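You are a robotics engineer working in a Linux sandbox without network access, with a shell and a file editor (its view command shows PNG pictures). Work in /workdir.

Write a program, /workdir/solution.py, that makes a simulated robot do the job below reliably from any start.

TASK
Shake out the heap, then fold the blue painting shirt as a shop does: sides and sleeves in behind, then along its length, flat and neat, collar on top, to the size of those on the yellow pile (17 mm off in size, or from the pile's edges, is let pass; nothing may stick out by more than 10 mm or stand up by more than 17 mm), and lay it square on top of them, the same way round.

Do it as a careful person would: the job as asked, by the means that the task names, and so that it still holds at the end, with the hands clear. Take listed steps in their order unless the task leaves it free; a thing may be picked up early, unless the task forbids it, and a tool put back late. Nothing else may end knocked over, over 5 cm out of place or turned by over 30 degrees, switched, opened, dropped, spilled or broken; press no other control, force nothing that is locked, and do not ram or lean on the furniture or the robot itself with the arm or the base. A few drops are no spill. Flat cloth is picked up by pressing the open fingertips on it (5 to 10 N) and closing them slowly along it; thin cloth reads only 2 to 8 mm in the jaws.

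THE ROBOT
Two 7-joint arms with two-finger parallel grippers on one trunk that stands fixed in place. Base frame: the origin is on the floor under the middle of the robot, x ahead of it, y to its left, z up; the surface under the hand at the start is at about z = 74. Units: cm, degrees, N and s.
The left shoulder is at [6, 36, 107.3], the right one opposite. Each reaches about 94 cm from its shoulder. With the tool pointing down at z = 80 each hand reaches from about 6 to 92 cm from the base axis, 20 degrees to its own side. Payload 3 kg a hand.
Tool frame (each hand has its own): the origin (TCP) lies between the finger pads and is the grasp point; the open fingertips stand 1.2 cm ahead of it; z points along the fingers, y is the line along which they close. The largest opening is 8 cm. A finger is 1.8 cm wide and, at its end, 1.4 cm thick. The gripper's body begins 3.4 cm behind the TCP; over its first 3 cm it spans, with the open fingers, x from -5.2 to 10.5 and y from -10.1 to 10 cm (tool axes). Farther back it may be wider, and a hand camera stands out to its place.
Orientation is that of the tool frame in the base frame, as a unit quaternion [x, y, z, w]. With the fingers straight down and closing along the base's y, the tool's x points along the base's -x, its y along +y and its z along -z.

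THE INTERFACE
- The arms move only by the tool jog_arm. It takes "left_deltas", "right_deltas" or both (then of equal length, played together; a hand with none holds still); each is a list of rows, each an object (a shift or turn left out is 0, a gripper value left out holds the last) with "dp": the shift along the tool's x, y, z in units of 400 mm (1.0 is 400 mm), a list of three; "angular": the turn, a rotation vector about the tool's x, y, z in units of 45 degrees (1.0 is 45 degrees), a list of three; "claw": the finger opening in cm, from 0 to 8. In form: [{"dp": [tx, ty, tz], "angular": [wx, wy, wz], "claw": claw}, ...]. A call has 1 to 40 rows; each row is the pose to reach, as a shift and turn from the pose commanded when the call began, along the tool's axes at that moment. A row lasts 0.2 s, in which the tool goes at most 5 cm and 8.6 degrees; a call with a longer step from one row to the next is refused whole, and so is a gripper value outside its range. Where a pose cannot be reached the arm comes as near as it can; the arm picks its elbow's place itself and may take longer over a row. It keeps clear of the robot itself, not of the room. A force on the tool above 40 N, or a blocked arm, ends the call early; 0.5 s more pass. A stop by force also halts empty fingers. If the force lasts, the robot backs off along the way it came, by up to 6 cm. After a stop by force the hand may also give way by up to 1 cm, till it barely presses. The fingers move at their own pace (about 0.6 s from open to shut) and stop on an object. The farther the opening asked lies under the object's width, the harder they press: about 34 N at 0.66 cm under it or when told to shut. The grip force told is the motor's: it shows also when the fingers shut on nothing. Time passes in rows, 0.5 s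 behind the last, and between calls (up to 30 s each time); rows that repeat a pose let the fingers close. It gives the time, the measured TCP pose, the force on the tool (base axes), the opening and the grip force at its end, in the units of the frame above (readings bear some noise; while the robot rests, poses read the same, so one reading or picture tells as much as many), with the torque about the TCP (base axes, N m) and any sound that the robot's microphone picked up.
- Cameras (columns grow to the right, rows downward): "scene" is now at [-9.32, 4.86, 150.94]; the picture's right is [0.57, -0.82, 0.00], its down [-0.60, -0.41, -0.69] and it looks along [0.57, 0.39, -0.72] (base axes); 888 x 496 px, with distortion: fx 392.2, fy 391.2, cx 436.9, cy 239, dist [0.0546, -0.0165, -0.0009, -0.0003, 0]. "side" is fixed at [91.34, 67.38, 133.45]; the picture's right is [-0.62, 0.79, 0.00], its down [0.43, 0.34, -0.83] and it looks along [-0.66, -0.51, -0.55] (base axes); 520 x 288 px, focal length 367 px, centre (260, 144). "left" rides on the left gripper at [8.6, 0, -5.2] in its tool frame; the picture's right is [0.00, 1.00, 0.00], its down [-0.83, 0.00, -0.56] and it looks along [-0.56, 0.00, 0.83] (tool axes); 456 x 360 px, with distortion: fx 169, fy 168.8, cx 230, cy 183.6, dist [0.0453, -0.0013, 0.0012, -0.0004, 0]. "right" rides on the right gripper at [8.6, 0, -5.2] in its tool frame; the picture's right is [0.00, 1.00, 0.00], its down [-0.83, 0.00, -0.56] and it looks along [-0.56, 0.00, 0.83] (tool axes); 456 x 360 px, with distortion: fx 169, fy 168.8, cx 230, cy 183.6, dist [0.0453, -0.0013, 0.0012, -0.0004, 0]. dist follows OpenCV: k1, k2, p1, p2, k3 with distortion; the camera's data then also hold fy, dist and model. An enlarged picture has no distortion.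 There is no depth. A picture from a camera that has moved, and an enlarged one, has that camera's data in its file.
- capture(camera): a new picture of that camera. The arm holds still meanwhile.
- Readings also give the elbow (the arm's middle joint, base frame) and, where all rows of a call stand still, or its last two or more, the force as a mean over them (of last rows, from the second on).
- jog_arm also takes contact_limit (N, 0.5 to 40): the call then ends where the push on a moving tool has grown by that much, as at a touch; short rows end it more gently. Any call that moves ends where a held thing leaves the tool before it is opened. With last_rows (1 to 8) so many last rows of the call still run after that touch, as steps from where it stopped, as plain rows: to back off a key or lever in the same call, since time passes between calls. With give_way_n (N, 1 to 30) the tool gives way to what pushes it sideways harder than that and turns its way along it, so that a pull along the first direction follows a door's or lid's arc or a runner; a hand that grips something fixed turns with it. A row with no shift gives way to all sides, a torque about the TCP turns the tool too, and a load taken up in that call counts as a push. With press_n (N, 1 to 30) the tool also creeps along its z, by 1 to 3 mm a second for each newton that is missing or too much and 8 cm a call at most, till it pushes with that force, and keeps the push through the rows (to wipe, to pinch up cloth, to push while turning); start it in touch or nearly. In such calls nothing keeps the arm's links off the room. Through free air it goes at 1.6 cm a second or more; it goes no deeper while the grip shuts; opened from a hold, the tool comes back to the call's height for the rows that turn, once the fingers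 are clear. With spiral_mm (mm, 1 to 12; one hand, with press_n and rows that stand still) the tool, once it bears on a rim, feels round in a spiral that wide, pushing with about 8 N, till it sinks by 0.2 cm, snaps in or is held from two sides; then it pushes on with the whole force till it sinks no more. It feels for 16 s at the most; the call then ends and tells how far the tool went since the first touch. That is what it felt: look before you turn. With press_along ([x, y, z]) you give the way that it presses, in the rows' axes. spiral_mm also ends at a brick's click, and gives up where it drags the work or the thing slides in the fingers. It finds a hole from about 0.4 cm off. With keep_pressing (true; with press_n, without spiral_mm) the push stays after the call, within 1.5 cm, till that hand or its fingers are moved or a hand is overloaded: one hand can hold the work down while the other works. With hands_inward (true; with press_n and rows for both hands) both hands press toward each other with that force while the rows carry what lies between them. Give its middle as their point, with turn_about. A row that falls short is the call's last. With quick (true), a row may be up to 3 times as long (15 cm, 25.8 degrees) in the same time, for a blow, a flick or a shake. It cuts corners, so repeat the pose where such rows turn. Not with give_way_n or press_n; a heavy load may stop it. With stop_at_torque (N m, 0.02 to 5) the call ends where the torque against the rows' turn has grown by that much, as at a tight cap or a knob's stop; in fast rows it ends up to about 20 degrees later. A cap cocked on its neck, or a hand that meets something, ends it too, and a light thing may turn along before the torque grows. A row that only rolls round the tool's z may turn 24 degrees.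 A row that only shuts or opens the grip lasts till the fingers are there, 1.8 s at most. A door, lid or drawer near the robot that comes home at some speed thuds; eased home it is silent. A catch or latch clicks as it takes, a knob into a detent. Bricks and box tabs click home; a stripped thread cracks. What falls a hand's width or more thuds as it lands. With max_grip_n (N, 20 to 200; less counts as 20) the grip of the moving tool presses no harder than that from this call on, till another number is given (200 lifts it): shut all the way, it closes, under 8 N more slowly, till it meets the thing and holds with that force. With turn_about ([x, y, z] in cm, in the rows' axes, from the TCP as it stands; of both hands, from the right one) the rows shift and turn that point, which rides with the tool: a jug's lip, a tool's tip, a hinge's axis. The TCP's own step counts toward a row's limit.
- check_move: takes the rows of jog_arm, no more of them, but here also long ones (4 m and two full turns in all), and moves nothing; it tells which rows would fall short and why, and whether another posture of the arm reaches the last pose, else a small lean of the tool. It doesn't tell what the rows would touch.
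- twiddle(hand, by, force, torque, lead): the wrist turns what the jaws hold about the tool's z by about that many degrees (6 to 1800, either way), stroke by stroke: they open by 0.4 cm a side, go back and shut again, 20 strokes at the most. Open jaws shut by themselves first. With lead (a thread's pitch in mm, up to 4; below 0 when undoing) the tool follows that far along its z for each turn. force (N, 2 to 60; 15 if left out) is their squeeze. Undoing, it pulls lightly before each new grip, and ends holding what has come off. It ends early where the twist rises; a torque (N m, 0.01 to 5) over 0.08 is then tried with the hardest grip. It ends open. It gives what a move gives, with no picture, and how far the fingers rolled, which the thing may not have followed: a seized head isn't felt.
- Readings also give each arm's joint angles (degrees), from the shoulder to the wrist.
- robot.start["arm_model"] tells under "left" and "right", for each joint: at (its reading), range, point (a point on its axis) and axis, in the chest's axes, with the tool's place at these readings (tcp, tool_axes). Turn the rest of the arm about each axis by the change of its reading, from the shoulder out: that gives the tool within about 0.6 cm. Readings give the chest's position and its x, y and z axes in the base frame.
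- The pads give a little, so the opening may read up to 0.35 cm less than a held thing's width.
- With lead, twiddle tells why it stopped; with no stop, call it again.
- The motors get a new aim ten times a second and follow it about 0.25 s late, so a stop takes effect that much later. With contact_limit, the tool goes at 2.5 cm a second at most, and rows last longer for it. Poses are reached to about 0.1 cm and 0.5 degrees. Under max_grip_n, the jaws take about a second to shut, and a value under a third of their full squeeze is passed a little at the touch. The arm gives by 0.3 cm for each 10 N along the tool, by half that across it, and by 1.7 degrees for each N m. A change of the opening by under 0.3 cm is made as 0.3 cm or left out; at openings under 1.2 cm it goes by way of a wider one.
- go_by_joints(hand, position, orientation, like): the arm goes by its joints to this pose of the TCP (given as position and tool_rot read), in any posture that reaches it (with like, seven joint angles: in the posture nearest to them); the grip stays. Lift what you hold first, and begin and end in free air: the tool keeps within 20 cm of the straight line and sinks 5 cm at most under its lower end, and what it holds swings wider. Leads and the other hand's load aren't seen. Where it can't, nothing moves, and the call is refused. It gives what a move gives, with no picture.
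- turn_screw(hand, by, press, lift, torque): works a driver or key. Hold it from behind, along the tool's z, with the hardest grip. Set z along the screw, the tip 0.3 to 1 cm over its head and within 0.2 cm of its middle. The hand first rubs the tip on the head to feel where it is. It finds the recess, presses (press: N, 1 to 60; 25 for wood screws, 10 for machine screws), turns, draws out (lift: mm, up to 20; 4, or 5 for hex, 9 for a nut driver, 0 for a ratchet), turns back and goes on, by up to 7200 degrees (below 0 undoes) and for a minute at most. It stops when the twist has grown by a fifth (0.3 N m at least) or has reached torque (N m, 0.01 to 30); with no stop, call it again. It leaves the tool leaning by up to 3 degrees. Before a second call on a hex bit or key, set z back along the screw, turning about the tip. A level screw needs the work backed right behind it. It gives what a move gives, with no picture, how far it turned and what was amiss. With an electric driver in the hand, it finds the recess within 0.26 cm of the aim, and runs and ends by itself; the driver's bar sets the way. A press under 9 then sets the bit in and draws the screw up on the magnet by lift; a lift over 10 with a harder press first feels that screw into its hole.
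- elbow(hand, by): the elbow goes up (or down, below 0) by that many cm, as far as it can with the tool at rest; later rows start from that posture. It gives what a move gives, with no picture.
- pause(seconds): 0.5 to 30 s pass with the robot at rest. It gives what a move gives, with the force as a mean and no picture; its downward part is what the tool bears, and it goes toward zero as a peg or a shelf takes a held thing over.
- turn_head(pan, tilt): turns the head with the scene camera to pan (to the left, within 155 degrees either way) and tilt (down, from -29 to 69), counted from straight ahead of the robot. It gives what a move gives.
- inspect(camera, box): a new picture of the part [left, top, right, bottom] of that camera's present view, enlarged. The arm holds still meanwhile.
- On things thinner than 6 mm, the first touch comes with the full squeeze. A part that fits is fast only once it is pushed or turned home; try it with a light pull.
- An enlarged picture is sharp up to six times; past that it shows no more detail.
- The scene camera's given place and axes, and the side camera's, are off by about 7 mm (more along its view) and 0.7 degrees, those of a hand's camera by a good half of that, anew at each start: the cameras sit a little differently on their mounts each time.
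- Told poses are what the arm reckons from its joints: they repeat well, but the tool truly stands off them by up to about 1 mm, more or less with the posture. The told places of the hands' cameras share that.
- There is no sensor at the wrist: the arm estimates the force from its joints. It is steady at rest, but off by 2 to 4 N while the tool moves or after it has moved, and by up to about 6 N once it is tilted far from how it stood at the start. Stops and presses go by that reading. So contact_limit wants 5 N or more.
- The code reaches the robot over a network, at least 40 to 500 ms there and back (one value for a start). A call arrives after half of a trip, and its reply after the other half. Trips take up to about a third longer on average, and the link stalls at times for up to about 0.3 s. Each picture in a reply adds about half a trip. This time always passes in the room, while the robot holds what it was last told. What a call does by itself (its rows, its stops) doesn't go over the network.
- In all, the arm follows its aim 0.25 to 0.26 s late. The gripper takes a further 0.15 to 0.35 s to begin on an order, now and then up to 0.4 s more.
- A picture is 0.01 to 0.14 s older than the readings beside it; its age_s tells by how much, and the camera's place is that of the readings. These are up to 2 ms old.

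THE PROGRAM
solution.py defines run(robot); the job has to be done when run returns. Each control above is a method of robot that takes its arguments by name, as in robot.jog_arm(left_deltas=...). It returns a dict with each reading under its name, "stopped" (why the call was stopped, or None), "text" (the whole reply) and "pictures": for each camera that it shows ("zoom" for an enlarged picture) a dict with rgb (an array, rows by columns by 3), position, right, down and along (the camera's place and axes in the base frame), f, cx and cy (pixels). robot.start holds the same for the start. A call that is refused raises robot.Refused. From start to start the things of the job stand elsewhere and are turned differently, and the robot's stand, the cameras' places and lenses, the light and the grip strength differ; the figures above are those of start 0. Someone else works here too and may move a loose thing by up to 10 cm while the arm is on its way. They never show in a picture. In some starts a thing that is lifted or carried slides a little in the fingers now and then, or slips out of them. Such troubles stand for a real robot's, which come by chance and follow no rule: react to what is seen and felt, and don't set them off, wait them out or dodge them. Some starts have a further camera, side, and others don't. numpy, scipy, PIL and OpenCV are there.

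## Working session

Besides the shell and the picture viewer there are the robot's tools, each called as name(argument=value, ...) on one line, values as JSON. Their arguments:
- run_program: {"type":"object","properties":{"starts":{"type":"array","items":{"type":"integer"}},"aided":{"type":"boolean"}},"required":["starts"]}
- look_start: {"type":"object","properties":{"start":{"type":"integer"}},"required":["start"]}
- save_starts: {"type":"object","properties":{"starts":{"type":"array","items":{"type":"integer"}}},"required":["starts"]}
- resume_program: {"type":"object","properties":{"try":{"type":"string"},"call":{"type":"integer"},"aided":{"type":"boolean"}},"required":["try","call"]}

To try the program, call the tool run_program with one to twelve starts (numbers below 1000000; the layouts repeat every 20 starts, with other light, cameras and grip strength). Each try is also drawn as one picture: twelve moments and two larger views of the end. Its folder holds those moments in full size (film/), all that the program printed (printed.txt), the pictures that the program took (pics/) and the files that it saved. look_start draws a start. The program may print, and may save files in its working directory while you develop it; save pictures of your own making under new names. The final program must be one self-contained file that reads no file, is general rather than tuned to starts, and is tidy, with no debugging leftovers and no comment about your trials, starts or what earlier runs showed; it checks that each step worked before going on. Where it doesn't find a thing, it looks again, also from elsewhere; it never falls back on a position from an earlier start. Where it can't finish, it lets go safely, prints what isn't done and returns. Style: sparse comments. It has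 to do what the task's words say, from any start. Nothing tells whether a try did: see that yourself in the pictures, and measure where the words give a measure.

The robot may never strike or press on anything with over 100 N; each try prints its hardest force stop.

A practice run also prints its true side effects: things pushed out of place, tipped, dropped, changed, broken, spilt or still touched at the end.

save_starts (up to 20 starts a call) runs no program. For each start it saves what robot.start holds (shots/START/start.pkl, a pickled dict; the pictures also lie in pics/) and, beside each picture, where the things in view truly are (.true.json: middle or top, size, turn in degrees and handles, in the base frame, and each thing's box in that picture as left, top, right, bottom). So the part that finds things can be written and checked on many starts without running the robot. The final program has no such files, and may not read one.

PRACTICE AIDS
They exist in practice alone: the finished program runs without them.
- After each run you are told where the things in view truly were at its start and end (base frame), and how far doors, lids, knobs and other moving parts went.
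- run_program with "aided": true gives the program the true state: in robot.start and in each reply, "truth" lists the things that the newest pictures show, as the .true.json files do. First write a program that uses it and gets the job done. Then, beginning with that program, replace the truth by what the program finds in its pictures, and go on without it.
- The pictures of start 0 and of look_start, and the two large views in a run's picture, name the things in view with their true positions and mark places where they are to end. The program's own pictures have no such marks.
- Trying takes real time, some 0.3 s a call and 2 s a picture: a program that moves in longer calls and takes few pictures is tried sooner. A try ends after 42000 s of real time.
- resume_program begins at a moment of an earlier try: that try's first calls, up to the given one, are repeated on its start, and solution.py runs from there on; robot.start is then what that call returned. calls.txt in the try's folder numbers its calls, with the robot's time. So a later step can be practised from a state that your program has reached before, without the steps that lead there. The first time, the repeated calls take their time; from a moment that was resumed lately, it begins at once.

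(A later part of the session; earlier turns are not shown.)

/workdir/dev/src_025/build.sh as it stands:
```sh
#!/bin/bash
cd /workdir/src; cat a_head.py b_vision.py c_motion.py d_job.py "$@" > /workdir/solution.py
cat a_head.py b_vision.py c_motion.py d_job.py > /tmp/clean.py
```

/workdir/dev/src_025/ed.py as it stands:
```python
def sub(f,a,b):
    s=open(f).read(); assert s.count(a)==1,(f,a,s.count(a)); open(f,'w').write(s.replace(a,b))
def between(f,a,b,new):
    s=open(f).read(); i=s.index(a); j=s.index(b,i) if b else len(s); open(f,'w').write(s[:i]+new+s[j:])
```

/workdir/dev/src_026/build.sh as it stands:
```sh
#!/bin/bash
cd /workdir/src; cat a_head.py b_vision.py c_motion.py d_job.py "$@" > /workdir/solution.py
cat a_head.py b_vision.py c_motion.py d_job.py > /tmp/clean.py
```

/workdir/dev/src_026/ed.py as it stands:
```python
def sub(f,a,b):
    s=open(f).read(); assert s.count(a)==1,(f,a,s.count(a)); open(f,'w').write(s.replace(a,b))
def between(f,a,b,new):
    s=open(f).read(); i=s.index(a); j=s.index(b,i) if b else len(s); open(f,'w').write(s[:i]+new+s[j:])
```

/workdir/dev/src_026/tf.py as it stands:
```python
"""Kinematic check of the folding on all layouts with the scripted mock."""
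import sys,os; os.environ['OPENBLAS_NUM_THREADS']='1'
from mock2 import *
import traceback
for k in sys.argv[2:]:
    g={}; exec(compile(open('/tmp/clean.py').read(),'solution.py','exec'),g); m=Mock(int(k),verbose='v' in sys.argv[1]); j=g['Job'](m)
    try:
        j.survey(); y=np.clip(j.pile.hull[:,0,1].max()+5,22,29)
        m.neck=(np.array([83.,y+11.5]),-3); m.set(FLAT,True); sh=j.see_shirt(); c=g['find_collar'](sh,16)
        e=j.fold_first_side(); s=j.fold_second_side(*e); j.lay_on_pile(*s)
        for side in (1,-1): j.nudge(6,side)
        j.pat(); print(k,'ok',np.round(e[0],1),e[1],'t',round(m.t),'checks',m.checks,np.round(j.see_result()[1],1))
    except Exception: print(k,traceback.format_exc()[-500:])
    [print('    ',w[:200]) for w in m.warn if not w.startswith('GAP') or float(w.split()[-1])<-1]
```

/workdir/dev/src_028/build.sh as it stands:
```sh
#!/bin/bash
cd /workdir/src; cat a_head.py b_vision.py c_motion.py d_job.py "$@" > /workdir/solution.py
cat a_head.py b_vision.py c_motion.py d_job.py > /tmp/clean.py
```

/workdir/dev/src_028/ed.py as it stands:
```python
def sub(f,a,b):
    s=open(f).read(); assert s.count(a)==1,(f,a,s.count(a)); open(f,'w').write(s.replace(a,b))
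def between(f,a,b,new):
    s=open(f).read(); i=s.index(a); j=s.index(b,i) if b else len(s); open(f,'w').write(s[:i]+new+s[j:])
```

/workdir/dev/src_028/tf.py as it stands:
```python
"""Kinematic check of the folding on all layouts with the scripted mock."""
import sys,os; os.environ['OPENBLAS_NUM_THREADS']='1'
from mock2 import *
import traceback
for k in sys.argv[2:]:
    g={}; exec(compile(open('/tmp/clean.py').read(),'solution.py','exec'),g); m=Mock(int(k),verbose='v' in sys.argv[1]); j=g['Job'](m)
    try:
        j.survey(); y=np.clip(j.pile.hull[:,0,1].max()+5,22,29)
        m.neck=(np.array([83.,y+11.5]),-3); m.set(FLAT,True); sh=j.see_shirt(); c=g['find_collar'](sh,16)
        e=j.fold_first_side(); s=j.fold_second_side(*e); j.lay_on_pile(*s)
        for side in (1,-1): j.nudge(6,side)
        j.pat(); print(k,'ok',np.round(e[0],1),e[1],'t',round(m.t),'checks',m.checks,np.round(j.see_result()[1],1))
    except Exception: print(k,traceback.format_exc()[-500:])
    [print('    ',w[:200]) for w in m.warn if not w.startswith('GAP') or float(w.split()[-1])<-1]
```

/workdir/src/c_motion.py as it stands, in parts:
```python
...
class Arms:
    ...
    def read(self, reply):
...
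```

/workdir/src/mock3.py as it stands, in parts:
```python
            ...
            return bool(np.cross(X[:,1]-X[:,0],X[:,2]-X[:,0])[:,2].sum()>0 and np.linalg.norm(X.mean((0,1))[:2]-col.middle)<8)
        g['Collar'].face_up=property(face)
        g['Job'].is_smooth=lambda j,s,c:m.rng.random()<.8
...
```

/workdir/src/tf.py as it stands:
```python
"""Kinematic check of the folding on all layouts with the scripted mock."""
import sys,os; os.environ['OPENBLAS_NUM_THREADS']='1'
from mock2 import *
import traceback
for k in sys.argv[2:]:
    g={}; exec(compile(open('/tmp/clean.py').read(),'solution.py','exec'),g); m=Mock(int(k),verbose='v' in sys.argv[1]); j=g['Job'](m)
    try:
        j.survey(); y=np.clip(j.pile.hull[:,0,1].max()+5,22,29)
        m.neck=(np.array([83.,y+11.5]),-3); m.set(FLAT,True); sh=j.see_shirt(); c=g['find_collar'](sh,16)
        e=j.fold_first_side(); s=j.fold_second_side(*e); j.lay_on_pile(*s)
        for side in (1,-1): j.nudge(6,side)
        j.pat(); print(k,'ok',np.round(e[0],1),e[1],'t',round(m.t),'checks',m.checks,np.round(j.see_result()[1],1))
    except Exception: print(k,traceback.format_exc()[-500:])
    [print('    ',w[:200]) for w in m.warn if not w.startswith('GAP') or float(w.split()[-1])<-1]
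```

```bash
cd /workdir; ls runs | cut -d_ -f1 | uniq -c | tr '\n' ' '; echo; ls -la --time-style=full-iso runs | tail -12; ls runs/028_start3; cd src; ./build.sh; timeout 500 python3 tf.py x 0 8 17 18 3 7
```

```text
      1 002      12 003       1 004       1 005       1 006       1 007       1 008       1 009       1 010       1 011       1 012       1 013       1 014       1 015       1 016       1 017       1 018       1 019       1 020       1 021       1 022       4 023       4 024       4 025       4 026       1 027       4 028       1 029 
drwxr-xr-x  4 agent agent 4096 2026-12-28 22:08:27.453423417 +0000 025_start15
drwxr-xr-x  4 agent agent 4096 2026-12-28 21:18:03.281423417 +0000 025_start17
drwxr-xr-x  4 agent agent 4096 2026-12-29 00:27:39.661423417 +0000 026_start16
drwxr-xr-x  4 agent agent 4096 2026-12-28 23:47:43.025423417 +0000 026_start18
drwxr-xr-x  4 agent agent 4096 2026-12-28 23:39:07.989423417 +0000 026_start19
drwxr-xr-x  4 agent agent 4096 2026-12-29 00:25:09.469423417 +0000 026_start3
drwxr-xr-x  4 agent agent 4096 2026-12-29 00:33:14.329423417 +0000 027_start3
drwxr-xr-x  4 agent agent 4096 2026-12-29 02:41:22.873423417 +0000 028_start0
drwxr-xr-x  4 agent agent 4096 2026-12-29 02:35:10.809423417 +0000 028_start18
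drwxr-xr-x  4 agent agent 4096 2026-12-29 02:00:28.065423417 +0000 028_start19
drwxr-xr-x  4 agent agent 4096 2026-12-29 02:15:34.217423417 +0000 028_start3
drwxr-xr-x  4 agent agent 4096 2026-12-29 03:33:48.165423417 +0000 029_start0
calls.txt
film
film.png
pics
printed.txt
solution.py
0 ok [36.8 24.2] 0 t 119 checks 3 [ 0.1 -0.9 -0.6  0.6]
     GAP fold_second_side/fold_behind -2.2
     GAP fold_second_side/fold_behind/release -1.5
     GAP pat -2.4
8 ok [36.8 23.2] 0 t 119 checks 3 [ 0.1 -0.6 -0.5  0.2]
     GAP fold_second_side/fold_behind -2.9
     GAP fold_second_side/fold_behind/release -1.5
     GAP nudge -4.4
     GAP pat -6.0
     GAP pat -3.7
17 ok [37.5 21.5] 2 t 118 checks 3 [ 0.1 -0.5 -0.5  0.2]
     GAP fold_second_side/fold_behind -2.6
     SHORT fold_second_side/fold_behind/release {'right': (0.4, 0.4, 2, [75.0, 84.0, -15.0, 29.0, -4.0, 61.0, 75.0])}
     GAP fold_second_side/fold_behind/release -1.4
     GAP pat -4.3
18 ok [36.8 21.5] 0 t 118 checks 4 [ 0.3 -0.4 -0.7  0. ]
     GAP fold_second_side/fold_behind -1.7
     check lay_on_pile {'left': (1.0, 2.5, 10, [-17.0, 37.0, 38.0, 148.0, 8.0, -33.0, -101.0])} gap 5.1
     GAP nudge -4.7
     GAP pat -5.3
     GAP pat -3.5
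3 ok [36.8 20. ] 0 t 117 checks 4 [ 0.2 -0.6 -0.6  0.2]
     GAP fold_second_side/fold_behind -1.6
     check lay_on_pile {'left': (0.8, 2.1, 10, [7.0, 34.0, 19.0, 144.0, 8.0, -33.0, -82.0])} gap 5.2
     GAP nudge -4.8
     GAP pat -5.3
     GAP pat -2.4
7 ok [36.8 20. ] 0 t 119 checks 4 [ 0.2 -0.5 -0.6  0.1]
     GAP fold_second_side/fold_behind -1.7
     check lay_on_pile {'right': (0.5, 1.3, 11, [17.0, 34.0, 16.0, 142.0, 11.0, -33.0, -79.0])} gap 7.0
     GAP nudge -2.9
     GAP pat -5.4
     GAP pat -1.1
```

```bash
cd /workdir; ls -ld --time-style=full-iso runs/003* | sort -k6,7 | awk '{print $7,$9}'; tail -2 runs/003_start1/printed.txt | cut -c1-200; tail -2 runs/003_start1/calls.txt; cd src; timeout 550 python3 mock3.py fw 0 1 2 2>&1 | cut -c1-600
```

```text
08:48:24.205423417 runs/003_start7
08:48:58.577423417 runs/003_start9
08:50:21.965423417 runs/003_start10
08:50:37.289423417 runs/003_start8
08:51:11.773423417 runs/003_start11
08:52:24.917423417 runs/003_start5
08:56:11.969423417 runs/003_start3
08:58:06.997423417 runs/003_start1
08:58:43.505423417 runs/003_start2
09:00:44.429423417 runs/003_start0
09:00:55.393423417 runs/003_start4
09:01:27.077423417 runs/003_start6
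   truth {'name': 'blue painting shirt', 'centre': [46.2, 71.9, 76.0], 'corners': [[37.2, 66.3, 75.8], [51.1, 62.0, 74.2], [56.5, 80.2, 74.3], [36.7, 76.6, 75.3]], 'top_z': 80.1, 'own_corners': [[54.0
   truth {'name': 'blue painting shirt', 'centre': [46.2, 71.9, 76.0], 'corners': [[37.2, 66.3, 75.8], [51.1, 62.0, 74.2], [56.5, 80.2, 74.3], [36.7, 76.6, 75.3]], 'top_z': 80.1, 'own_corners': [[54.0
38 60.3 s inspect
39 60.5 s capture
== seed 0 time 488 |0 lNone |1 lNone |2 l[8,-9] trail |3 l[-14,-44] r[8,-7] spread |4 l[15,-41] trail |5 l[-23,-13] r[13,-42] spread |6 l[22,-11] trail |7 lNone r[23,-12] |8 lNone r[22,-12] |9 l[6,-16] trail |10 l[-15,-42] trail |11 l[21,-10] r[-15,-43] spread |12 l[-22,-11] trail |13 lNone r[-23,-12] |14 l[14,-42] r[-23,-12] spread |15 l[22,-11] trail |16 l[-14,-39] r[23,-12] spread |17 l[-11,-4] r[7,-3] lay_by_shoulders |18
    a pinch caught nothing. / a pinch caught nothing. / a pinch caught nothing. / a pinch caught nothing. / a pinch caught nothing. / Traceback (most recent call last): /   File "/workdir/src/mock3.py", line 88, in <module> /     try: g['run'](m) /          ~~~~~~~~^^^ /   File "solution.py", line 1045, in run /     job.work() /     ~~~~~~~~^^ /   File "solution.py", line 1030, in work /     self.lay_out() /     ~~~~~~~~~~~~^^ /   File "solution.py", line 770, in lay_out /     collar.face_up = True /     ^^^^^^^^^^^^^^ / AttributeError: property 'face' of 'Collar' object has no setter /  / 
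== seed 1 time 193 |0 l[-23,-12] trail |1 l[14,-44] r[-23,-12] spread |2 l[20,-13] trail |3 l[-13,-42] r[22,-13] spread |4 l[-11,-4] rNone |5 l[-11,-4] r[7,-3] lay_by_shoulders |6
    a pinch caught nothing. / Traceback (most recent call last): /   File "/workdir/src/mock3.py", line 88, in <module> /     try: g['run'](m) /          ~~~~~~~~^^^ /   File "solution.py", line 1045, in run /     job.work() /     ~~~~~~~~^^ /   File "solution.py", line 1030, in work /     self.lay_out() /     ~~~~~~~~~~~~^^ /   File "solution.py", line 770, in lay_out /     collar.face_up = True /     ^^^^^^^^^^^^^^ / AttributeError: property 'face' of 'Collar' object has no setter /  / 
== seed 2 time 118 |0 l[9,-15] trail |1 l[-13,-43] r[20,-17] spread |2 l[-11,-4] r[7,-3] lay_by_shoulders |3
    Traceback (most recent call last): /   File "/workdir/src/mock3.py", line 88, in <module> /     try: g['run'](m) /          ~~~~~~~~^^^ /   File "solution.py", line 1045, in run /     job.work() /     ~~~~~~~~^^ /   File "solution.py", line 1030, in work /     self.lay_out() /     ~~~~~~~~~~~~^^ /   File "solution.py", line 770, in lay_out /     collar.face_up = True /     ^^^^^^^^^^^^^^ / AttributeError: property 'face' of 'Collar' object has no setter /  / 
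times [488, 193, 118] mean 266.3333333333333
```

```bash
cd /workdir; ls -l --time-style=full-iso runs/003_start7 runs/003_start6 runs/002*/ runs/004*/ | cut -c24-120; ls -l --time-style=full-iso runs/003_start6/pics | sed -n '2p;$p'; cat runs/003_start6/calls.txt | tail -3; head -c 600 runs/003_start6/printed.txt; ls -l --time-style=full-iso dev/*.py | awk '{print $6,$7,$9}' | sort | head -12
cd src; python3 - <<'E'
from ed import *
sub('mock3.py',"g['Collar'].face_up=property(face)","import functools; cp=functools.cached_property(face); cp.__set_name__(g['Collar'],'face_up'); g['Collar'].face_up=cp")
E
timeout 400 python3 mock3.py fw 1 2 2>&1 | cut -c1-600
```

```text
t     331 1970-01-01 00:00:00.000000000 +0000 calls.txt
t    4096 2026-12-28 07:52:02.193423417 +0000 film
t 1353433 1970-01-01 00:00:00.000000000 +0000 film.png
t  498319 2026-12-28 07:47:22.546119148 +0000 grip.pkl
t 1326452 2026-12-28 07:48:46.709114940 +0000 hang.pkl
t 1326445 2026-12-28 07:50:46.345423417 +0000 hang2.pkl
t  497588 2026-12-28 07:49:08.265704913 +0000 hangr.pkl
t  454280 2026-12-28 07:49:18.064784205 +0000 hangs.pkl
t 1331672 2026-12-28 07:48:56.616690465 +0000 hangz.pkl
t    4096 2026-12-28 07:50:46.325868065 +0000 pics
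t  498163 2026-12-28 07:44:43.150437107 +0000 pre.pkl
t    6925 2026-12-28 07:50:54.149423417 +0000 printed.txt
t 1326227 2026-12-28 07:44:10.373423417 +0000 sc1.pkl
t    3978 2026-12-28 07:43:57.078141193 +0000 solution.py
t  497663 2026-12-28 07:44:04.648969023 +0000 top1.pkl
t  497555 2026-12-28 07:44:05.838998240 +0000 top1z.pkl



t     692 1970-01-01 00:00:00.000000000 +0000 calls.txt
t    4096 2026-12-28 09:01:27.001423417 +0000 film
t 1585996 1970-01-01 00:00:00.000000000 +0000 film.png
t  496934 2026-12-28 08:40:46.606972546 +0000 g1.pkl
t  497059 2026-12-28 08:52:22.574129185 +0000 g2.pkl
t    4096 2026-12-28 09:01:11.138608872 +0000 pics
t    7891 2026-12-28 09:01:11.163339026 +0000 printed.txt
t  497995 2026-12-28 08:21:05.782489525 +0000 s1r.pkl
t 1326859 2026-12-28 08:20:46.137423417 +0000 s1s.pkl
t  496520 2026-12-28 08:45:34.303275209 +0000 s2l.pkl
t 1325506 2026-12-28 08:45:32.573102643 +0000 s2s.pkl
t 1325536 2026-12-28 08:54:45.458540670 +0000 s3a.pkl
t 1331019 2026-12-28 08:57:45.419880301 +0000 s3s.pkl
t    8257 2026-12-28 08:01:27.869779005 +0000 solution.py
t  496939 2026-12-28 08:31:23.502625497 +0000 t1.pkl
t 1325803 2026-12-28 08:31:41.774286822 +0000 t1s.pkl
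t  496676 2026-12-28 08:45:50.335133400 +0000 t2.pkl
t 1325540 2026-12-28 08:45:52.589423417 +0000 t2s.pkl
t  497975 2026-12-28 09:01:08.861663322 +0000 t3.pkl
t 1326839 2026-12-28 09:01:11.163339026 +0000 t3s.pkl
t  497867 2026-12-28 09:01:09.583505356 +0000 t3z.pkl



t     692 1970-01-01 00:00:00.000000000 +0000 calls.txt
t    4096 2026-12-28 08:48:24.153423417 +0000 film
t 1574132 1970-01-01 00:00:00.000000000 +0000 film.png
t  496781 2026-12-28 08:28:52.879504637 +0000 g1.pkl
t  496477 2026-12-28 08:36:52.448217683 +0000 g2.pkl
t    4096 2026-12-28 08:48:02.388842889 +0000 pics
t    7892 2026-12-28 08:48:02.432176231 +0000 printed.txt
t  497737 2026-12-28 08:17:43.650168141 +0000 s1r.pkl
t 1326601 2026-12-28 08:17:35.262513574 +0000 s1s.pkl
t  496643 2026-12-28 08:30:39.569423417 +0000 s2l.pkl
t 1325507 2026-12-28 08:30:38.153423417 +0000 s2s.pkl
t 1325261 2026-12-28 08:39:18.722018141 +0000 s3a.pkl
t 1331284 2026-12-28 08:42:10.504535632 +0000 s3s.pkl
t    8257 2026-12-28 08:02:38.011409594 +0000 solution.py
t  496939 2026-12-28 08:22:34.339183191 +0000 t1.pkl
t 1325803 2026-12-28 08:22:45.380262518 +0000 t1s.pkl
t  496067 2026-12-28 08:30:51.362301890 +0000 t2.pkl
t 1324931 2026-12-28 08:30:53.179863913 +0000 t2s.pkl
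t  497681 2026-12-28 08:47:59.303194286 +0000 t3.pkl
t 1326545 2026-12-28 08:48:02.432176231 +0000 t3s.pkl
t  497573 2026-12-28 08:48:00.340076318 +0000 t3z.pkl



t     980 1970-01-01 00:00:00.000000000 +0000 calls.txt
t    4096 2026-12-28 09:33:31.057423417 +0000 film
t 1571894 1970-01-01 00:00:00.000000000 +0000 film.png
t  497149 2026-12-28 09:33:10.907163528 +0000 flat.pkl
t  497257 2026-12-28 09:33:11.757977884 +0000 flatw.pkl
t  498671 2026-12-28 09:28:30.209033563 +0000 gl.pkl
t  498411 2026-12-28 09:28:33.760507412 +0000 gr.pkl
t 1330315 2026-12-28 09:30:45.782155814 +0000 hang.pkl
t 1330973 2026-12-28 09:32:29.478716327 +0000 laid.pkl
t    1981 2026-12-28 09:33:11.757977884 +0000 log.txt
t    4096 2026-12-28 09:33:11.740186747 +0000 pics
t       0 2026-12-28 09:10:12.245423417 +0000 printed.txt
t    9645 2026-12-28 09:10:11.607695325 +0000 solution.py
-rw-r--r-- 1 agent agent    272 1970-01-01 00:00:00.000000000 +0000 000_left.json
-rw-r--r-- 1 agent agent 729207 1970-01-01 00:00:00.000000000 +0000 048_scene.png
37 67.2 s capture
38 67.4 s inspect
39 67.6 s capture
start 6
[go] t=2.9 real=89 stop=None l:[54.2 38.9 77.6] F[0.6, -0.5, 1.5] w8.0 r:[ 35. -15. 110.] F[-0.3, 0.0, 1.5] w8.0
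[go] t=6.2 real=436 stop=None l:[54.2 39.  77.6] F[0.5, 0.6, 1.1] w1.5 r:[ 35. -15. 110.] F[0.1, 0.1, 1.3] w8.0
[go] t=9.6 real=838 stop=None l:[ 48.   27.7 134.9] F[0.3, 1.0, -1.5] w1.48 r:[ 35. -15. 110.] F[0.9, 0.3, 1.4] w8.0
[shake] t=12.0 real=1049 stop=None l:[ 48.   27.7 135. ] F[-0.2, 1.0, -1.5] w1.48 r:[ 35. -15. 110.] F[-0.4, -0.1, 0.5] w8.0
   truth {'name': 'blue painting shirt', 'centre': [50.2, 27.4, 130.5], 'corners': [[42.5, 27.3, 129.9], [52.4, 20.7, 132.4],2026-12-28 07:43:30.297423417 dev/e1.py
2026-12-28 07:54:00.617423417 dev/vis.py
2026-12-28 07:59:25.005423417 dev/lib1.py
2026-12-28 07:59:25.009423417 dev/e2.py
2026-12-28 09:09:11.425775551 dev/r1.py
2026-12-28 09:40:19.653423417 dev/piles.py
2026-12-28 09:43:27.861423417 dev/r2.py
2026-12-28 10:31:36.097423417 dev/chain.py
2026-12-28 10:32:19.024595163 dev/r3.py
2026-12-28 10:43:26.989067325 dev/lib0.py
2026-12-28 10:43:26.990117931 dev/kin.py
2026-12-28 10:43:26.993423417 dev/lib2.py
== seed 1 time 293 |0 l[-23,-12] trail |1 l[14,-44] r[-23,-12] spread |2 l[20,-13] trail |3 l[-13,-42] r[22,-13] spread |4 l[-11,-4] rNone |5 l[-11,-4] r[7,-3] lay_by_shoulders |6 l[-11,-4] r[10,-4] lay_by_shoulders |7 l[-11,-4] r[10,-3] lay_by_shoulders |8 l[-11,-4] r[11,-4] lay_by_shoulders |9 l[0,-2] tug |10 |11
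    a pinch caught nothing. / flat / 
== seed 2 time 164 |0 l[9,-15] trail |1 l[-13,-43] r[20,-17] spread |2 l[-11,-4] r[7,-3] lay_by_shoulders |3 l[-11,-4] r[10,-4] lay_by_shoulders |4 l[0,-1] tug |5 |6
    flat / 
times [293, 164] mean 228.5
```

```bash
cd /workdir/src; ./build.sh z_dev.py y_all.py; python3 -c "compile(open('/workdir/solution.py').read(),'s','exec')"; awk 'length>120' /tmp/clean.py; mkdir -p /workdir/dev/src_030; cp a_head.py b_vision.py c_motion.py d_job.py /workdir/dev/src_030
```

```text
(no output)
```

run_program(starts=[20,28,37,38], aided=true)

```text
start 20: the program ran to its end; ended at 305 s after 108 calls; force stops 0; side effects: none; picture: runs/030_start20/film.png
truly, at the start (base frame, cm): blue painting shirt middle [56.6, 37.7, 77.0], its own corners (two of the hem, then the upper outer ends) [[63.7, 38.5, 74.2], [58.2, 37.9, 74.1], [53.0, 47.9, 74.1], [62.6, 30.2, 74.1]], the middle of its top edge [48.0, 40.4, 74.4], 20% lying open; folded yellow painting shirt middle [59.2, 10.1, 77.1], turned -67.0 degrees; folded yellow painting shirt middle [60.0, 10.8, 75.0], turned -70.0 degrees; teal paint pan middle [60.5, -19.5, 74.7], turned -86.0 degrees; brown paint pan middle [67.0, -19.5, 74.7], turned -92.0 degrees; orange paint pan middle [54.0, -19.5, 74.7], turned -89.0 degrees; purple paint pan middle [73.5, -19.5, 74.7], turned -89.0 degrees; pink paint pan middle [60.5, -24.7, 74.7], turned -93.0 degrees; yellow paint pan middle [67.0, -24.7, 74.7], turned -90.0 degrees; beige paint pan middle [54.0, -24.7, 74.7], turned -87.0 degrees; green paint pan middle [73.5, -24.7, 74.7], turned -87.0 degrees
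truly, at the end (base frame, cm): blue painting shirt middle [58.4, 9.6, 79.3], its own corners (two of the hem, then the upper outer ends) [[61.9, 16.6, 79.3], [66.5, 9.0, 78.5], [62.3, 14.3, 79.2], [66.5, 9.6, 79.4]], the middle of its top edge [68.6, 14.8, 78.3], 30% lying open; grey paint pan middle [60.5, -29.9, 74.7], turned -91.0 degrees; pink paint pan middle [60.5, -24.7, 74.7], turned -93.0 degrees; blue paint pan middle [54.0, -29.9, 74.7], turned -94.0 degrees; beige paint pan middle [54.0, -24.7, 74.7], turned -87.0 degrees; black paint pan middle [67.0, -29.9, 74.7], turned -88.0 degrees; yellow paint pan middle [67.0, -24.7, 74.7], turned -90.0 degrees; teal paint pan middle [60.5, -19.5, 74.7], turned -86.0 degrees; orange paint pan middle [54.0, -19.5, 74.7], turned -89.0 degrees; folded yellow painting shirt middle [59.2, 10.1, 77.1], turned -67.0 degrees; brown paint pan middle [67.0, -19.5, 74.7], turned -92.0 degrees; red paint pan middle [73.5, -29.9, 74.7], turned -94.0 degrees; green paint pan middle [73.5, -24.7, 74.7], turned -87.0 degrees; folded yellow painting shirt middle [60.0, 10.8, 75.0], turned -70.0 degrees; purple paint pan middle [73.5, -19.5, 74.7], turned -89.0 degrees; keeper bar middle [54.0, -47.5, 75.3], turned -90.0 degrees
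] w3.03 F[0,0,0] q[13,-12,52] | r [60.0,-27.9,100.0] w7.96 F[1,-1,0] q[8,-1,52] 
#96 t=277.6 r=4005 square_up/pat | l [59.2,4.6,84.1] w3.03 F[0,0,1] q[-1,1,37] | r [60.0,-27.9,100.0] w7.96 F[0,-1,1] q[8,-1,52] 
#97 t=279.9 r=4046 square_up/pat | l [66.6,7.6,84.2] w3.03 F[1,1,2] q[-2,2,43] | r [60.0,-27.9,100.0] w7.96 F[-1,0,0] q[8,-1,52] 
#98 t=282.4 r=4055 square_up/see_result/see_result/look | l [65.5,10.1,102.2] w7.96 F[0,0,2] q[3,5,89] | r [60.0,-28.0,100.0] w7.96 F[1,-1,1] q[8,-1,52] 
  #99 inspect left square_up/see_result/see_result/look
     truth corners=[[46.0,12.8,79.0],[52.6,-2.2,79.9],[71.7,4.9,78.9],[65.4,22.5,78.8]] own_corners=[[62.0,16.4,79.3],[66.5,9.0,78.5],[62.3,14.2,79.2],[66.5,9.5,79.4]] neck=[68.6,14.7,78.3] top_z=81.1
   beyond [ 0.1 -0.   0.1  0.9]
#100 t=288.6 r=4120 square_up/nudge | l [67.4,0.2,85.3] w2.99 F[0,1,1] q[12,-11,50] | r [60.0,-28.0,100.0] w7.96 F[2,0,2] q[8,-1,52] 
#101 t=297.4 r=4336 square_up/pat | l [59.3,4.5,84.1] w2.99 F[1,0,1] q[-3,3,38] | r [60.0,-28.0,100.0] w7.96 F[0,-1,0] q[8,-1,52] 
#102 t=299.6 r=4378 square_up/pat | l [66.5,7.6,84.2] w2.99 F[0,1,0] q[-4,3,43] | r [60.1,-28.0,100.0] w7.96 F[1,0,0] q[8,-1,52] 
#103 t=301.8 r=4390 square_up/see_result/see_result/look | l [65.4,10.0,102.3] w7.99 F[-1,1,0] q[1,6,88] | r [60.0,-28.0,100.0] w7.96 F[0,0,1] q[8,-1,51] 
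  #104 inspect left square_up/see_result/see_result/look
     truth corners=[[46.0,13.0,79.0],[52.4,-2.1,79.8],[71.7,5.1,78.9],[65.4,22.7,78.8]] own_corners=[[61.9,16.6,79.3],[66.5,9.0,78.5],[62.3,14.3,79.2],[66.5,9.6,79.4]] neck=[68.6,14.8,78.3] top_z=80.9
   beyond [0.2 0.4 0.1 0.5]
The folded shirt lies on the pile.
front 34.599999999999966 err [-0.19348206 -0.2076728 ] pile [58.98227067 10.13013141] 23.03566 22.480321340195502 18.85298637539459 78.06
#105 t=303.4 r=4395 stereo | l [67.0,4.1,102.8] w7.99 F[-1,2,0] q[2,5,88] | r [59.9,-28.0,100.0] w7.96 F[0,-1,2] q[8,-1,52] 
  #106 inspect left stereo
     truth corners=[[46.0,13.0,79.0],[52.4,-2.1,79.8],[71.7,5.1,78.9],[65.4,22.7,78.8]] own_corners=[[61.9,16.6,79.3],[66.5,9.0,78.5],[62.3,14.3,79.2],[66.5,9.6,79.4]] neck=[68.6,14.8,78.3] top_z=80.9
#107 t=305.0 r=4400 stereo | l [66.9,16.1,102.8] w7.99 F[0,-1,2] q[-1,5,82] | r [60.0,-28.0,100.0] w7.96 F[1,0,1] q[8,-1,52] 
  #108 inspect left stereo
     truth corners=[[46.0,13.0,79.0],[52.4,-2.1,79.8],[71.7,5.1,78.9],[65.4,22.7,78.8]] own_corners=[[61.9,16.6,79.3],[66.5,9.0,78.5],[62.3,14.3,79.2],[66.5,9.6,79.4]] neck=[68.6,14.8,78.3] top_z=80.9

start 28: the program ran to its end; ended at 318 s after 105 calls; force stops 0; side effects: none; picture: runs/030_start28/film.png
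truly, at the start (base frame, cm): blue painting shirt middle [58.3, 40.3, 77.0], its own corners (two of the hem, then the upper outer ends) [[51.3, 39.5, 74.2], [56.8, 40.1, 74.1], [62.0, 30.1, 74.1], [52.4, 47.8, 74.1]], the middle of its top edge [67.0, 37.6, 74.4], 20% lying open; folded yellow painting shirt middle [58.3, 9.6, 77.1], turned -107.0 degrees; folded yellow painting shirt middle [59.3, 9.8, 75.0], turned -110.0 degrees
truly, at the end (base frame, cm): blue painting shirt middle [56.8, 9.8, 79.2], its own corners (two of the hem, then the upper outer ends) [[67.0, 11.9, 78.6], [61.5, 1.9, 78.9], [64.1, 11.2, 78.6], [62.6, 4.6, 79.1]], the middle of its top edge [67.5, 6.2, 78.3], 29% lying open; grey paint pan middle [60.5, -29.9, 74.7], turned -91.0 degrees; pink paint pan middle [60.5, -24.7, 74.7], turned -93.0 degrees; blue paint pan middle [54.0, -29.9, 74.7], turned -94.0 degrees; beige paint pan middle [54.0, -24.7, 74.7], turned -87.0 degrees; black paint pan middle [67.0, -29.9, 74.7], turned -88.0 degrees; yellow paint pan middle [67.0, -24.7, 74.7], turned -90.0 degrees; teal paint pan middle [60.5, -19.5, 74.7], turned -86.0 degrees; orange paint pan middle [54.0, -19.5, 74.7], turned -89.0 degrees; brown paint pan middle [67.0, -19.5, 74.7], turned -92.0 degrees; folded yellow painting shirt middle [58.3, 9.6, 77.1], turned -107.0 degrees; red paint pan middle [73.5, -29.9, 74.7], turned -94.0 degrees; green paint pan middle [73.5, -24.7, 74.7], turned -87.0 degrees; folded yellow painting shirt middle [59.3, 9.8, 75.0], turned -110.0 degrees; purple paint pan middle [73.5, -19.5, 74.7], turned -89.0 degrees; keeper bar middle [54.0, -47.5, 75.3], turned -90.0 degrees
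61] | r [60.0,-28.2,100.0] w8.00 F[1,1,0] q[-48,6,52] 
#93 t=289.0 r=4541 square_up/pat | l [54.8,5.2,84.2] w3.00 F[0,1,-1] q[52,-46,45] | r [60.0,-28.1,100.0] w8.00 F[2,0,-1] q[-48,6,52] 
#94 t=291.1 r=4581 square_up/pat | l [62.5,3.1,84.2] w3.00 F[0,1,0] q[48,-46,52] | r [60.0,-28.2,100.0] w8.00 F[2,0,2] q[-48,6,52] 
#95 t=294.0 r=4588 square_up/see_result/see_result/look | l [64.6,9.7,102.2] w7.99 F[-2,0,0] q[55,-23,90] | r [60.0,-28.0,100.0] w8.00 F[2,0,2] q[-48,6,52] 
  #96 inspect left square_up/see_result/see_result/look
     truth corners=[[44.1,4.5,78.6],[63.8,-3.1,78.9],[68.9,16.6,78.0],[50.1,20.5,80.0]] own_corners=[[66.9,11.7,78.6],[61.3,1.7,78.9],[64.1,11.1,78.6],[62.5,4.5,79.1]] neck=[67.5,6.1,78.3] top_z=81.2
   beyond [-0.6  0.1  0.8  1.1]
#97 t=301.1 r=4638 square_up/nudge | l [59.0,-3.4,85.3] w3.02 F[0,2,0] q[62,-58,62] | r [60.0,-28.0,100.0] w8.00 F[1,2,1] q[-48,6,52] 
#98 t=310.0 r=4752 square_up/pat | l [54.7,5.1,84.1] w3.02 F[0,0,0] q[53,-48,45] | r [60.0,-28.0,100.0] w8.00 F[2,1,0] q[-47,6,52] 
#99 t=312.1 r=4798 square_up/pat | l [62.5,3.0,84.2] w3.02 F[0,1,-1] q[49,-46,52] | r [60.0,-28.0,100.0] w8.00 F[2,1,0] q[-47,6,52] 
#100 t=314.3 r=4804 square_up/see_result/see_result/look | l [64.6,9.8,102.3] w8.00 F[-2,0,-1] q[57,-24,91] | r [60.0,-28.0,100.0] w8.00 F[2,1,0] q[-47,6,51] 
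  #101 inspect left square_up/see_result/see_result/look
     truth corners=[[44.1,4.6,78.6],[63.9,-3.0,78.8],[68.9,16.9,77.9],[49.9,20.7,79.9]] own_corners=[[67.0,11.9,78.6],[61.5,1.9,78.9],[64.1,11.2,78.6],[62.6,4.6,79.1]] neck=[67.5,6.2,78.3] top_z=81.0
   beyond [-0.6  0.2  0.9  1.1]
The folded shirt lies on the pile.
front 34.39999999999996 err [-0.36977287  0.14339534] pile [58.2081644   9.77892482] -16.366089 22.970704160274884 19.032255757488837 78.07
#102 t=316.1 r=4810 stereo | l [66.2,3.7,102.7] w8.00 F[-2,0,0] q[53,-27,91] | r [60.0,-28.1,100.0] w8.00 F[0,0,1] q[-47,6,52] 
  #103 inspect left stereo
     truth corners=[[44.1,4.6,78.6],[63.9,-3.0,78.8],[68.9,16.9,77.9],[49.9,20.7,79.9]] own_corners=[[67.0,11.9,78.6],[61.5,1.9,78.9],[64.1,11.2,78.6],[62.6,4.6,79.1]] neck=[67.5,6.2,78.3] top_z=81.0
#104 t=318.3 r=4816 stereo | l [66.2,15.6,102.8] w8.00 F[-1,2,0] q[56,-25,86] | r [60.0,-28.0,100.0] w8.00 F[1,1,2] q[-47,6,51] 
  #105 inspect left stereo
     truth corners=[[44.1,4.6,78.6],[63.9,-3.0,78.8],[68.9,16.9,77.9],[49.9,20.7,79.9]] own_corners=[[67.0,11.9,78.6],[61.5,1.9,78.9],[64.1,11.2,78.6],[62.6,4.6,79.1]] neck=[67.5,6.2,78.3] top_z=81.0

start 37: the program ran to its end; ended at 389 s after 111 calls; force stops 0; side effects: none; picture: runs/030_start37/film.png
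truly, at the start (base frame, cm): blue painting shirt middle [56.6, 37.8, 77.0], its own corners (two of the hem, then the upper outer ends) [[63.7, 38.6, 74.2], [58.2, 37.9, 74.1], [53.0, 47.9, 74.1], [62.6, 30.2, 74.1]], the middle of its top edge [48.0, 40.4, 74.4], 20% lying open; folded yellow painting shirt middle [62.8, 8.9, 77.1], turned -67.0 degrees; folded yellow painting shirt middle [63.6, 9.6, 75.0], turned -70.0 degrees; orange paint pan middle [54.0, -19.5, 74.7], turned -89.0 degrees; teal paint pan middle [60.5, -19.5, 74.7], turned -86.0 degrees; beige paint pan middle [54.0, -24.7, 74.7], turned -87.0 degrees; brown paint pan middle [67.0, -19.5, 74.7], turned -92.0 degrees; pink paint pan middle [60.5, -24.7, 74.7], turned -93.0 degrees; blue paint pan middle [54.0, -29.9, 74.7], turned -94.0 degrees; yellow paint pan middle [67.0, -24.7, 74.7], turned -90.0 degrees
truly, at the end (base frame, cm): blue painting shirt middle [52.5, 46.2, 75.4], its own corners (two of the hem, then the upper outer ends) [[56.2, 68.1, 74.2], [47.8, 53.0, 74.5], [40.1, 22.3, 75.1], [65.5, 61.7, 76.1]], the middle of its top edge [47.7, 44.4, 77.4], 39% lying open; grey paint pan middle [60.5, -29.9, 74.7], turned -91.0 degrees; pink paint pan middle [60.5, -24.7, 74.7], turned -93.0 degrees; blue paint pan middle [54.0, -29.9, 74.7], turned -94.0 degrees; beige paint pan middle [54.0, -24.7, 74.7], turned -87.0 degrees; black paint pan middle [67.0, -29.9, 74.7], turned -88.0 degrees; yellow paint pan middle [67.0, -24.7, 74.7], turned -90.0 degrees; teal paint pan middle [60.5, -19.5, 74.7], turned -86.0 degrees; orange paint pan middle [54.0, -19.5, 74.7], turned -89.0 degrees; brown paint pan middle [67.0, -19.5, 74.7], turned -92.0 degrees; red paint pan middle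 [73.5, -29.9, 74.7], turned -94.0 degrees; green paint pan middle [73.5, -24.7, 74.7], turned -87.0 degrees; purple paint pan middle [73.5, -19.5, 74.7], turned -89.0 degrees; folded yellow painting shirt middle [62.8, 8.9, 77.1], turned -67.0 degrees; keeper bar middle [54.0, -47.5, 75.3], turned -90.0 degrees; walnut palette block middle [66.5, -47.5, 75.9], turned -90.0 degrees
-2,9] q[12,-20,19] | r [40.2,23.0,75.7] w0.48 F[2,3,9] q[20,-24,40] 
#97 t=339.5 r=5129 spread | l [67.0,59.5,117.8] w0.36 F[0,-1,-2] q[28,-9,84] | r [59.7,19.1,117.6] w0.41 F[0,1,-4] q[3,0,74] 
#98 t=344.0 r=5227 spread/pull_taut | l [68.6,68.3,117.8] w0.36 F[0,0,-1] q[24,-13,91] | r [59.8,18.9,117.6] w0.00 F[-1,2,-4] q[3,0,74] stopped in row 18 (right hand): the held thing left the tool; the commanded pose is now the measured one
Trying again, as the right hand has no hold of the cloth.
#99 t=351.0 r=5405 recover/let_go/put_down | l [52.0,45.0,83.2] w0.36 F[0,0,0] q[28,-18,24] | r [59.9,-28.1,100.0] w7.97 F[0,-1,-5] q[-11,1,52] 
#100 t=353.2 r=5493 recover/let_go/release | l [52.0,45.0,91.2] w3.96 F[0,1,0] q[34,-2,35] | r [59.9,-28.1,100.0] w7.97 F[1,0,-5] q[-11,1,52] 
#101 t=356.5 r=5535 see_shirt/look | l [66.4,42.0,114.2] w7.96 F[1,2,0] q[38,-15,103] | r [60.0,-27.8,100.1] w7.97 F[0,-1,-4] q[-11,1,51] 
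  #102 inspect left see_shirt/look
     truth corners=[[42.9,41.8,75.9],[58.5,37.7,76.0],[62.3,54.8,74.9],[49.1,56.0,76.4]] own_corners=[[46.0,52.2,74.8],[53.6,53.3,74.5],[61.2,55.1,75.2],[53.0,47.4,81.1]] neck=[58.6,43.6,74.5] top_z=83.3
   area 332 spots 0 collar None loose (np.float64(18.6), True, [3.5, 4.75], [43.0, 49.0], -204)
#104 t=362.6 r=5560 trail/descend | l [61.0,51.9,88.2] w3.54 F[0,0,-1] q[-18,9,42] | r [60.0,-27.9,100.1] w7.97 F[2,-2,-1] q[-11,1,51] 
#105 t=365.2 r=5581 trail/descend | l [60.3,53.6,77.1] w3.54 F[0,1,0] q[-41,50,37] | r [60.0,-27.9,100.1] w7.97 F[2,-1,-1] q[-11,1,51] 
#106 t=370.4 r=5742 trail/pinch | l [60.4,53.6,75.5] w0.36 F[0,0,10] q[-39,52,36] | r [60.0,-27.9,100.1] w7.97 F[2,-1,-1] q[-11,1,51] 
#107 t=376.3 r=5922 trail | l [57.3,71.8,130.9] w0.34 F[-1,0,-1] q[-53,22,106] | r [60.0,-27.9,100.0] w7.97 F[1,-1,-3] q[-11,1,51] 
#108 t=380.3 r=6031 trail/shake | l [57.4,71.8,130.9] w0.34 F[0,0,0] q[-55,23,107] | r [60.0,-27.9,100.1] w7.97 F[-1,0,-2] q[-11,1,51] 
#109 t=385.3 r=6166 trail | l [41.7,23.5,77.4] w0.34 F[0,2,1] q[-25,27,33] | r [60.0,-27.9,100.1] w7.97 F[2,1,-4] q[-11,1,51] 
#110 t=387.7 r=6208 trail/release | l [41.7,23.5,85.4] w4.05 F[-1,0,0] q[-32,11,42] | r [60.0,-27.8,100.1] w7.97 F[1,0,-2] q[-11,1,51] 
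Not done: the shirt could not be laid out.
#111 t=389.2 r=6212  | l [41.7,23.5,96.0] w8.01 F[-1,0,0] q[-33,-2,60] | r [60.0,-27.9,100.1] w7.97 F[0,-1,-3] q[-11,1,51] 
front 34.39999999999996 err [ 0.23532563 -0.08881625] pile [62.39314045  8.86545549] 23.199097 23.074939010653658 19.462037136891993 77.84

start 38: the program ran to its end; ended at 456 s after 137 calls; force stops 0; side effects: none; picture: runs/030_start38/film.png
truly, at the start (base frame, cm): blue painting shirt middle [56.6, 37.7, 77.0], its own corners (two of the hem, then the upper outer ends) [[63.7, 38.5, 74.2], [58.2, 37.9, 74.1], [53.0, 47.9, 74.1], [62.6, 30.2, 74.1]], the middle of its top edge [48.0, 40.4, 74.4], 20% lying open; folded yellow painting shirt middle [61.0, 8.0, 77.1], turned -101.0 degrees; folded yellow painting shirt middle [62.0, 7.8, 75.0], turned -103.0 degrees; teal paint pan middle [60.5, -19.5, 74.7], turned -86.0 degrees; orange paint pan middle [54.0, -19.5, 74.7], turned -89.0 degrees; brown paint pan middle [67.0, -19.5, 74.7], turned -92.0 degrees; purple paint pan middle [73.5, -19.5, 74.7], turned -89.0 degrees; pink paint pan middle [60.5, -24.7, 74.7], turned -93.0 degrees; beige paint pan middle [54.0, -24.7, 74.7], turned -87.0 degrees; yellow paint pan middle [67.0, -24.7, 74.7], turned -90.0 degrees
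truly, at the end (base frame, cm): blue painting shirt middle [59.8, 8.0, 79.3], its own corners (two of the hem, then the upper outer ends) [[69.3, 10.4, 78.9], [65.9, 0.9, 78.6], [66.4, 7.9, 78.6], [64.6, 1.9, 80.1]], the middle of its top edge [71.2, 6.5, 78.3], 29% lying open; grey paint pan middle [60.5, -29.9, 74.7], turned -91.0 degrees; pink paint pan middle [60.5, -24.7, 74.7], turned -93.0 degrees; blue paint pan middle [54.0, -29.9, 74.7], turned -94.0 degrees; beige paint pan middle [54.0, -24.7, 74.7], turned -87.0 degrees; black paint pan middle [67.0, -29.9, 74.7], turned -88.0 degrees; yellow paint pan middle [67.0, -24.7, 74.7], turned -90.0 degrees; teal paint pan middle [60.5, -19.5, 74.7], turned -86.0 degrees; orange paint pan middle [54.0, -19.5, 74.7], turned -89.0 degrees; folded yellow painting shirt middle [61.0, 8.0, 77.1], turned -101.0 degrees; brown paint pan middle [67.0, -19.5, 74.7], turned -92.0 degrees; red paint pan middle [73.5, -29.9, 74.7], turned -94.0 degrees; green paint pan middle [73.5, -24.7, 74.7], turned -87.0 degrees; folded yellow painting shirt middle [62.0, 7.8, 75.0], turned -103.0 degrees; purple paint pan middle [73.5, -19.5, 74.7], turned -89.0 degrees; keeper bar middle [54.0, -47.5, 75.3], turned -90.0 degrees
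 F[-2,-1,-2] q[-26,3,51] 
#125 t=423.7 r=6361 square_up/pat | l [58.0,3.2,84.0] w3.04 F[0,-1,1] q[52,-48,49] | r [59.8,-28.0,100.0] w7.98 F[-2,0,-2] q[-26,2,51] 
#126 t=426.2 r=6409 square_up/pat | l [65.7,1.8,84.0] w3.04 F[-1,-1,1] q[48,-47,57] | r [59.9,-28.1,100.0] w7.98 F[-1,-1,-1] q[-26,2,51] 
#127 t=428.6 r=6422 square_up/see_result/see_result/look | l [67.2,8.1,102.5] w8.01 F[0,-2,2] q[54,-26,95] | r [60.0,-28.0,100.0] w7.98 F[-1,-1,0] q[-26,3,51] 
  #128 inspect left square_up/see_result/see_result/look
     truth corners=[[49.1,1.6,79.7],[67.4,-3.9,79.8],[71.6,16.1,78.3],[51.8,18.3,79.8]] own_corners=[[69.1,10.2,78.9],[65.9,0.5,78.6],[66.3,7.7,78.5],[64.5,1.7,80.1]] neck=[71.0,6.2,78.3] top_z=81.1
   beyond [-0.  -0.1  0.4  1.3]
#129 t=436.4 r=6488 square_up/nudge | l [63.1,-5.2,85.2] w2.99 F[0,0,1] q[59,-58,65] | r [60.0,-28.0,100.0] w7.98 F[0,0,0] q[-26,3,51] 
#130 t=445.2 r=6636 square_up/pat | l [57.9,3.3,84.0] w2.99 F[0,-2,0] q[52,-49,50] | r [60.0,-28.0,100.0] w7.98 F[-1,-1,1] q[-26,3,51] 
#131 t=447.7 r=6692 square_up/pat | l [65.6,1.8,84.1] w2.99 F[0,-2,1] q[49,-48,57] | r [60.0,-28.0,100.0] w7.98 F[0,-2,0] q[-26,3,51] 
#132 t=449.9 r=6708 square_up/see_result/see_result/look | l [67.2,8.2,102.3] w7.98 F[-1,-2,1] q[55,-27,95] | r [60.0,-28.0,100.0] w7.98 F[0,-1,0] q[-26,3,51] 
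  #133 inspect left square_up/see_result/see_result/look
     truth corners=[[49.1,1.6,79.7],[67.5,-3.7,79.9],[71.5,16.4,78.1],[51.7,18.4,79.8]] own_corners=[[69.3,10.4,78.9],[65.9,0.9,78.6],[66.4,7.9,78.6],[64.6,1.9,80.1]] neck=[71.2,6.5,78.3] top_z=81.0
   beyond [-0.2  0.2  0.5  1. ]
The folded shirt lies on the pile.
front 34.19999999999996 err [0.05193675 0.37805153] pile [60.75545278  8.14163811] -10.408936 23.461715180921047 19.491653906614964 78.00999999999999
#134 t=453.0 r=6718 stereo | l [68.7,2.2,102.8] w7.98 F[-1,-3,3] q[51,-30,97] | r [60.0,-28.0,99.9] w7.98 F[0,-1,0] q[-26,3,51] 
  #135 inspect left stereo
     truth corners=[[49.1,1.6,79.7],[67.5,-3.7,79.9],[71.5,16.4,78.1],[51.7,18.4,79.8]] own_corners=[[69.3,10.4,78.9],[65.9,0.9,78.6],[66.4,7.9,78.6],[64.6,1.9,80.1]] neck=[71.2,6.5,78.3] top_z=81.0
#136 t=455.2 r=6724 stereo | l [68.7,14.0,102.7] w7.98 F[0,-2,1] q[56,-28,90] | r [60.1,-28.0,100.0] w7.98 F[-1,-1,0] q[-26,3,52] 
  #137 inspect left stereo
     truth corners=[[49.1,1.6,79.7],[67.5,-3.7,79.9],[71.5,16.4,78.1],[51.7,18.4,79.8]] own_corners=[[69.3,10.4,78.9],[65.9,0.9,78.6],[66.4,7.9,78.6],[64.6,1.9,80.1]] neck=[71.2,6.5,78.3] top_z=81.0
```

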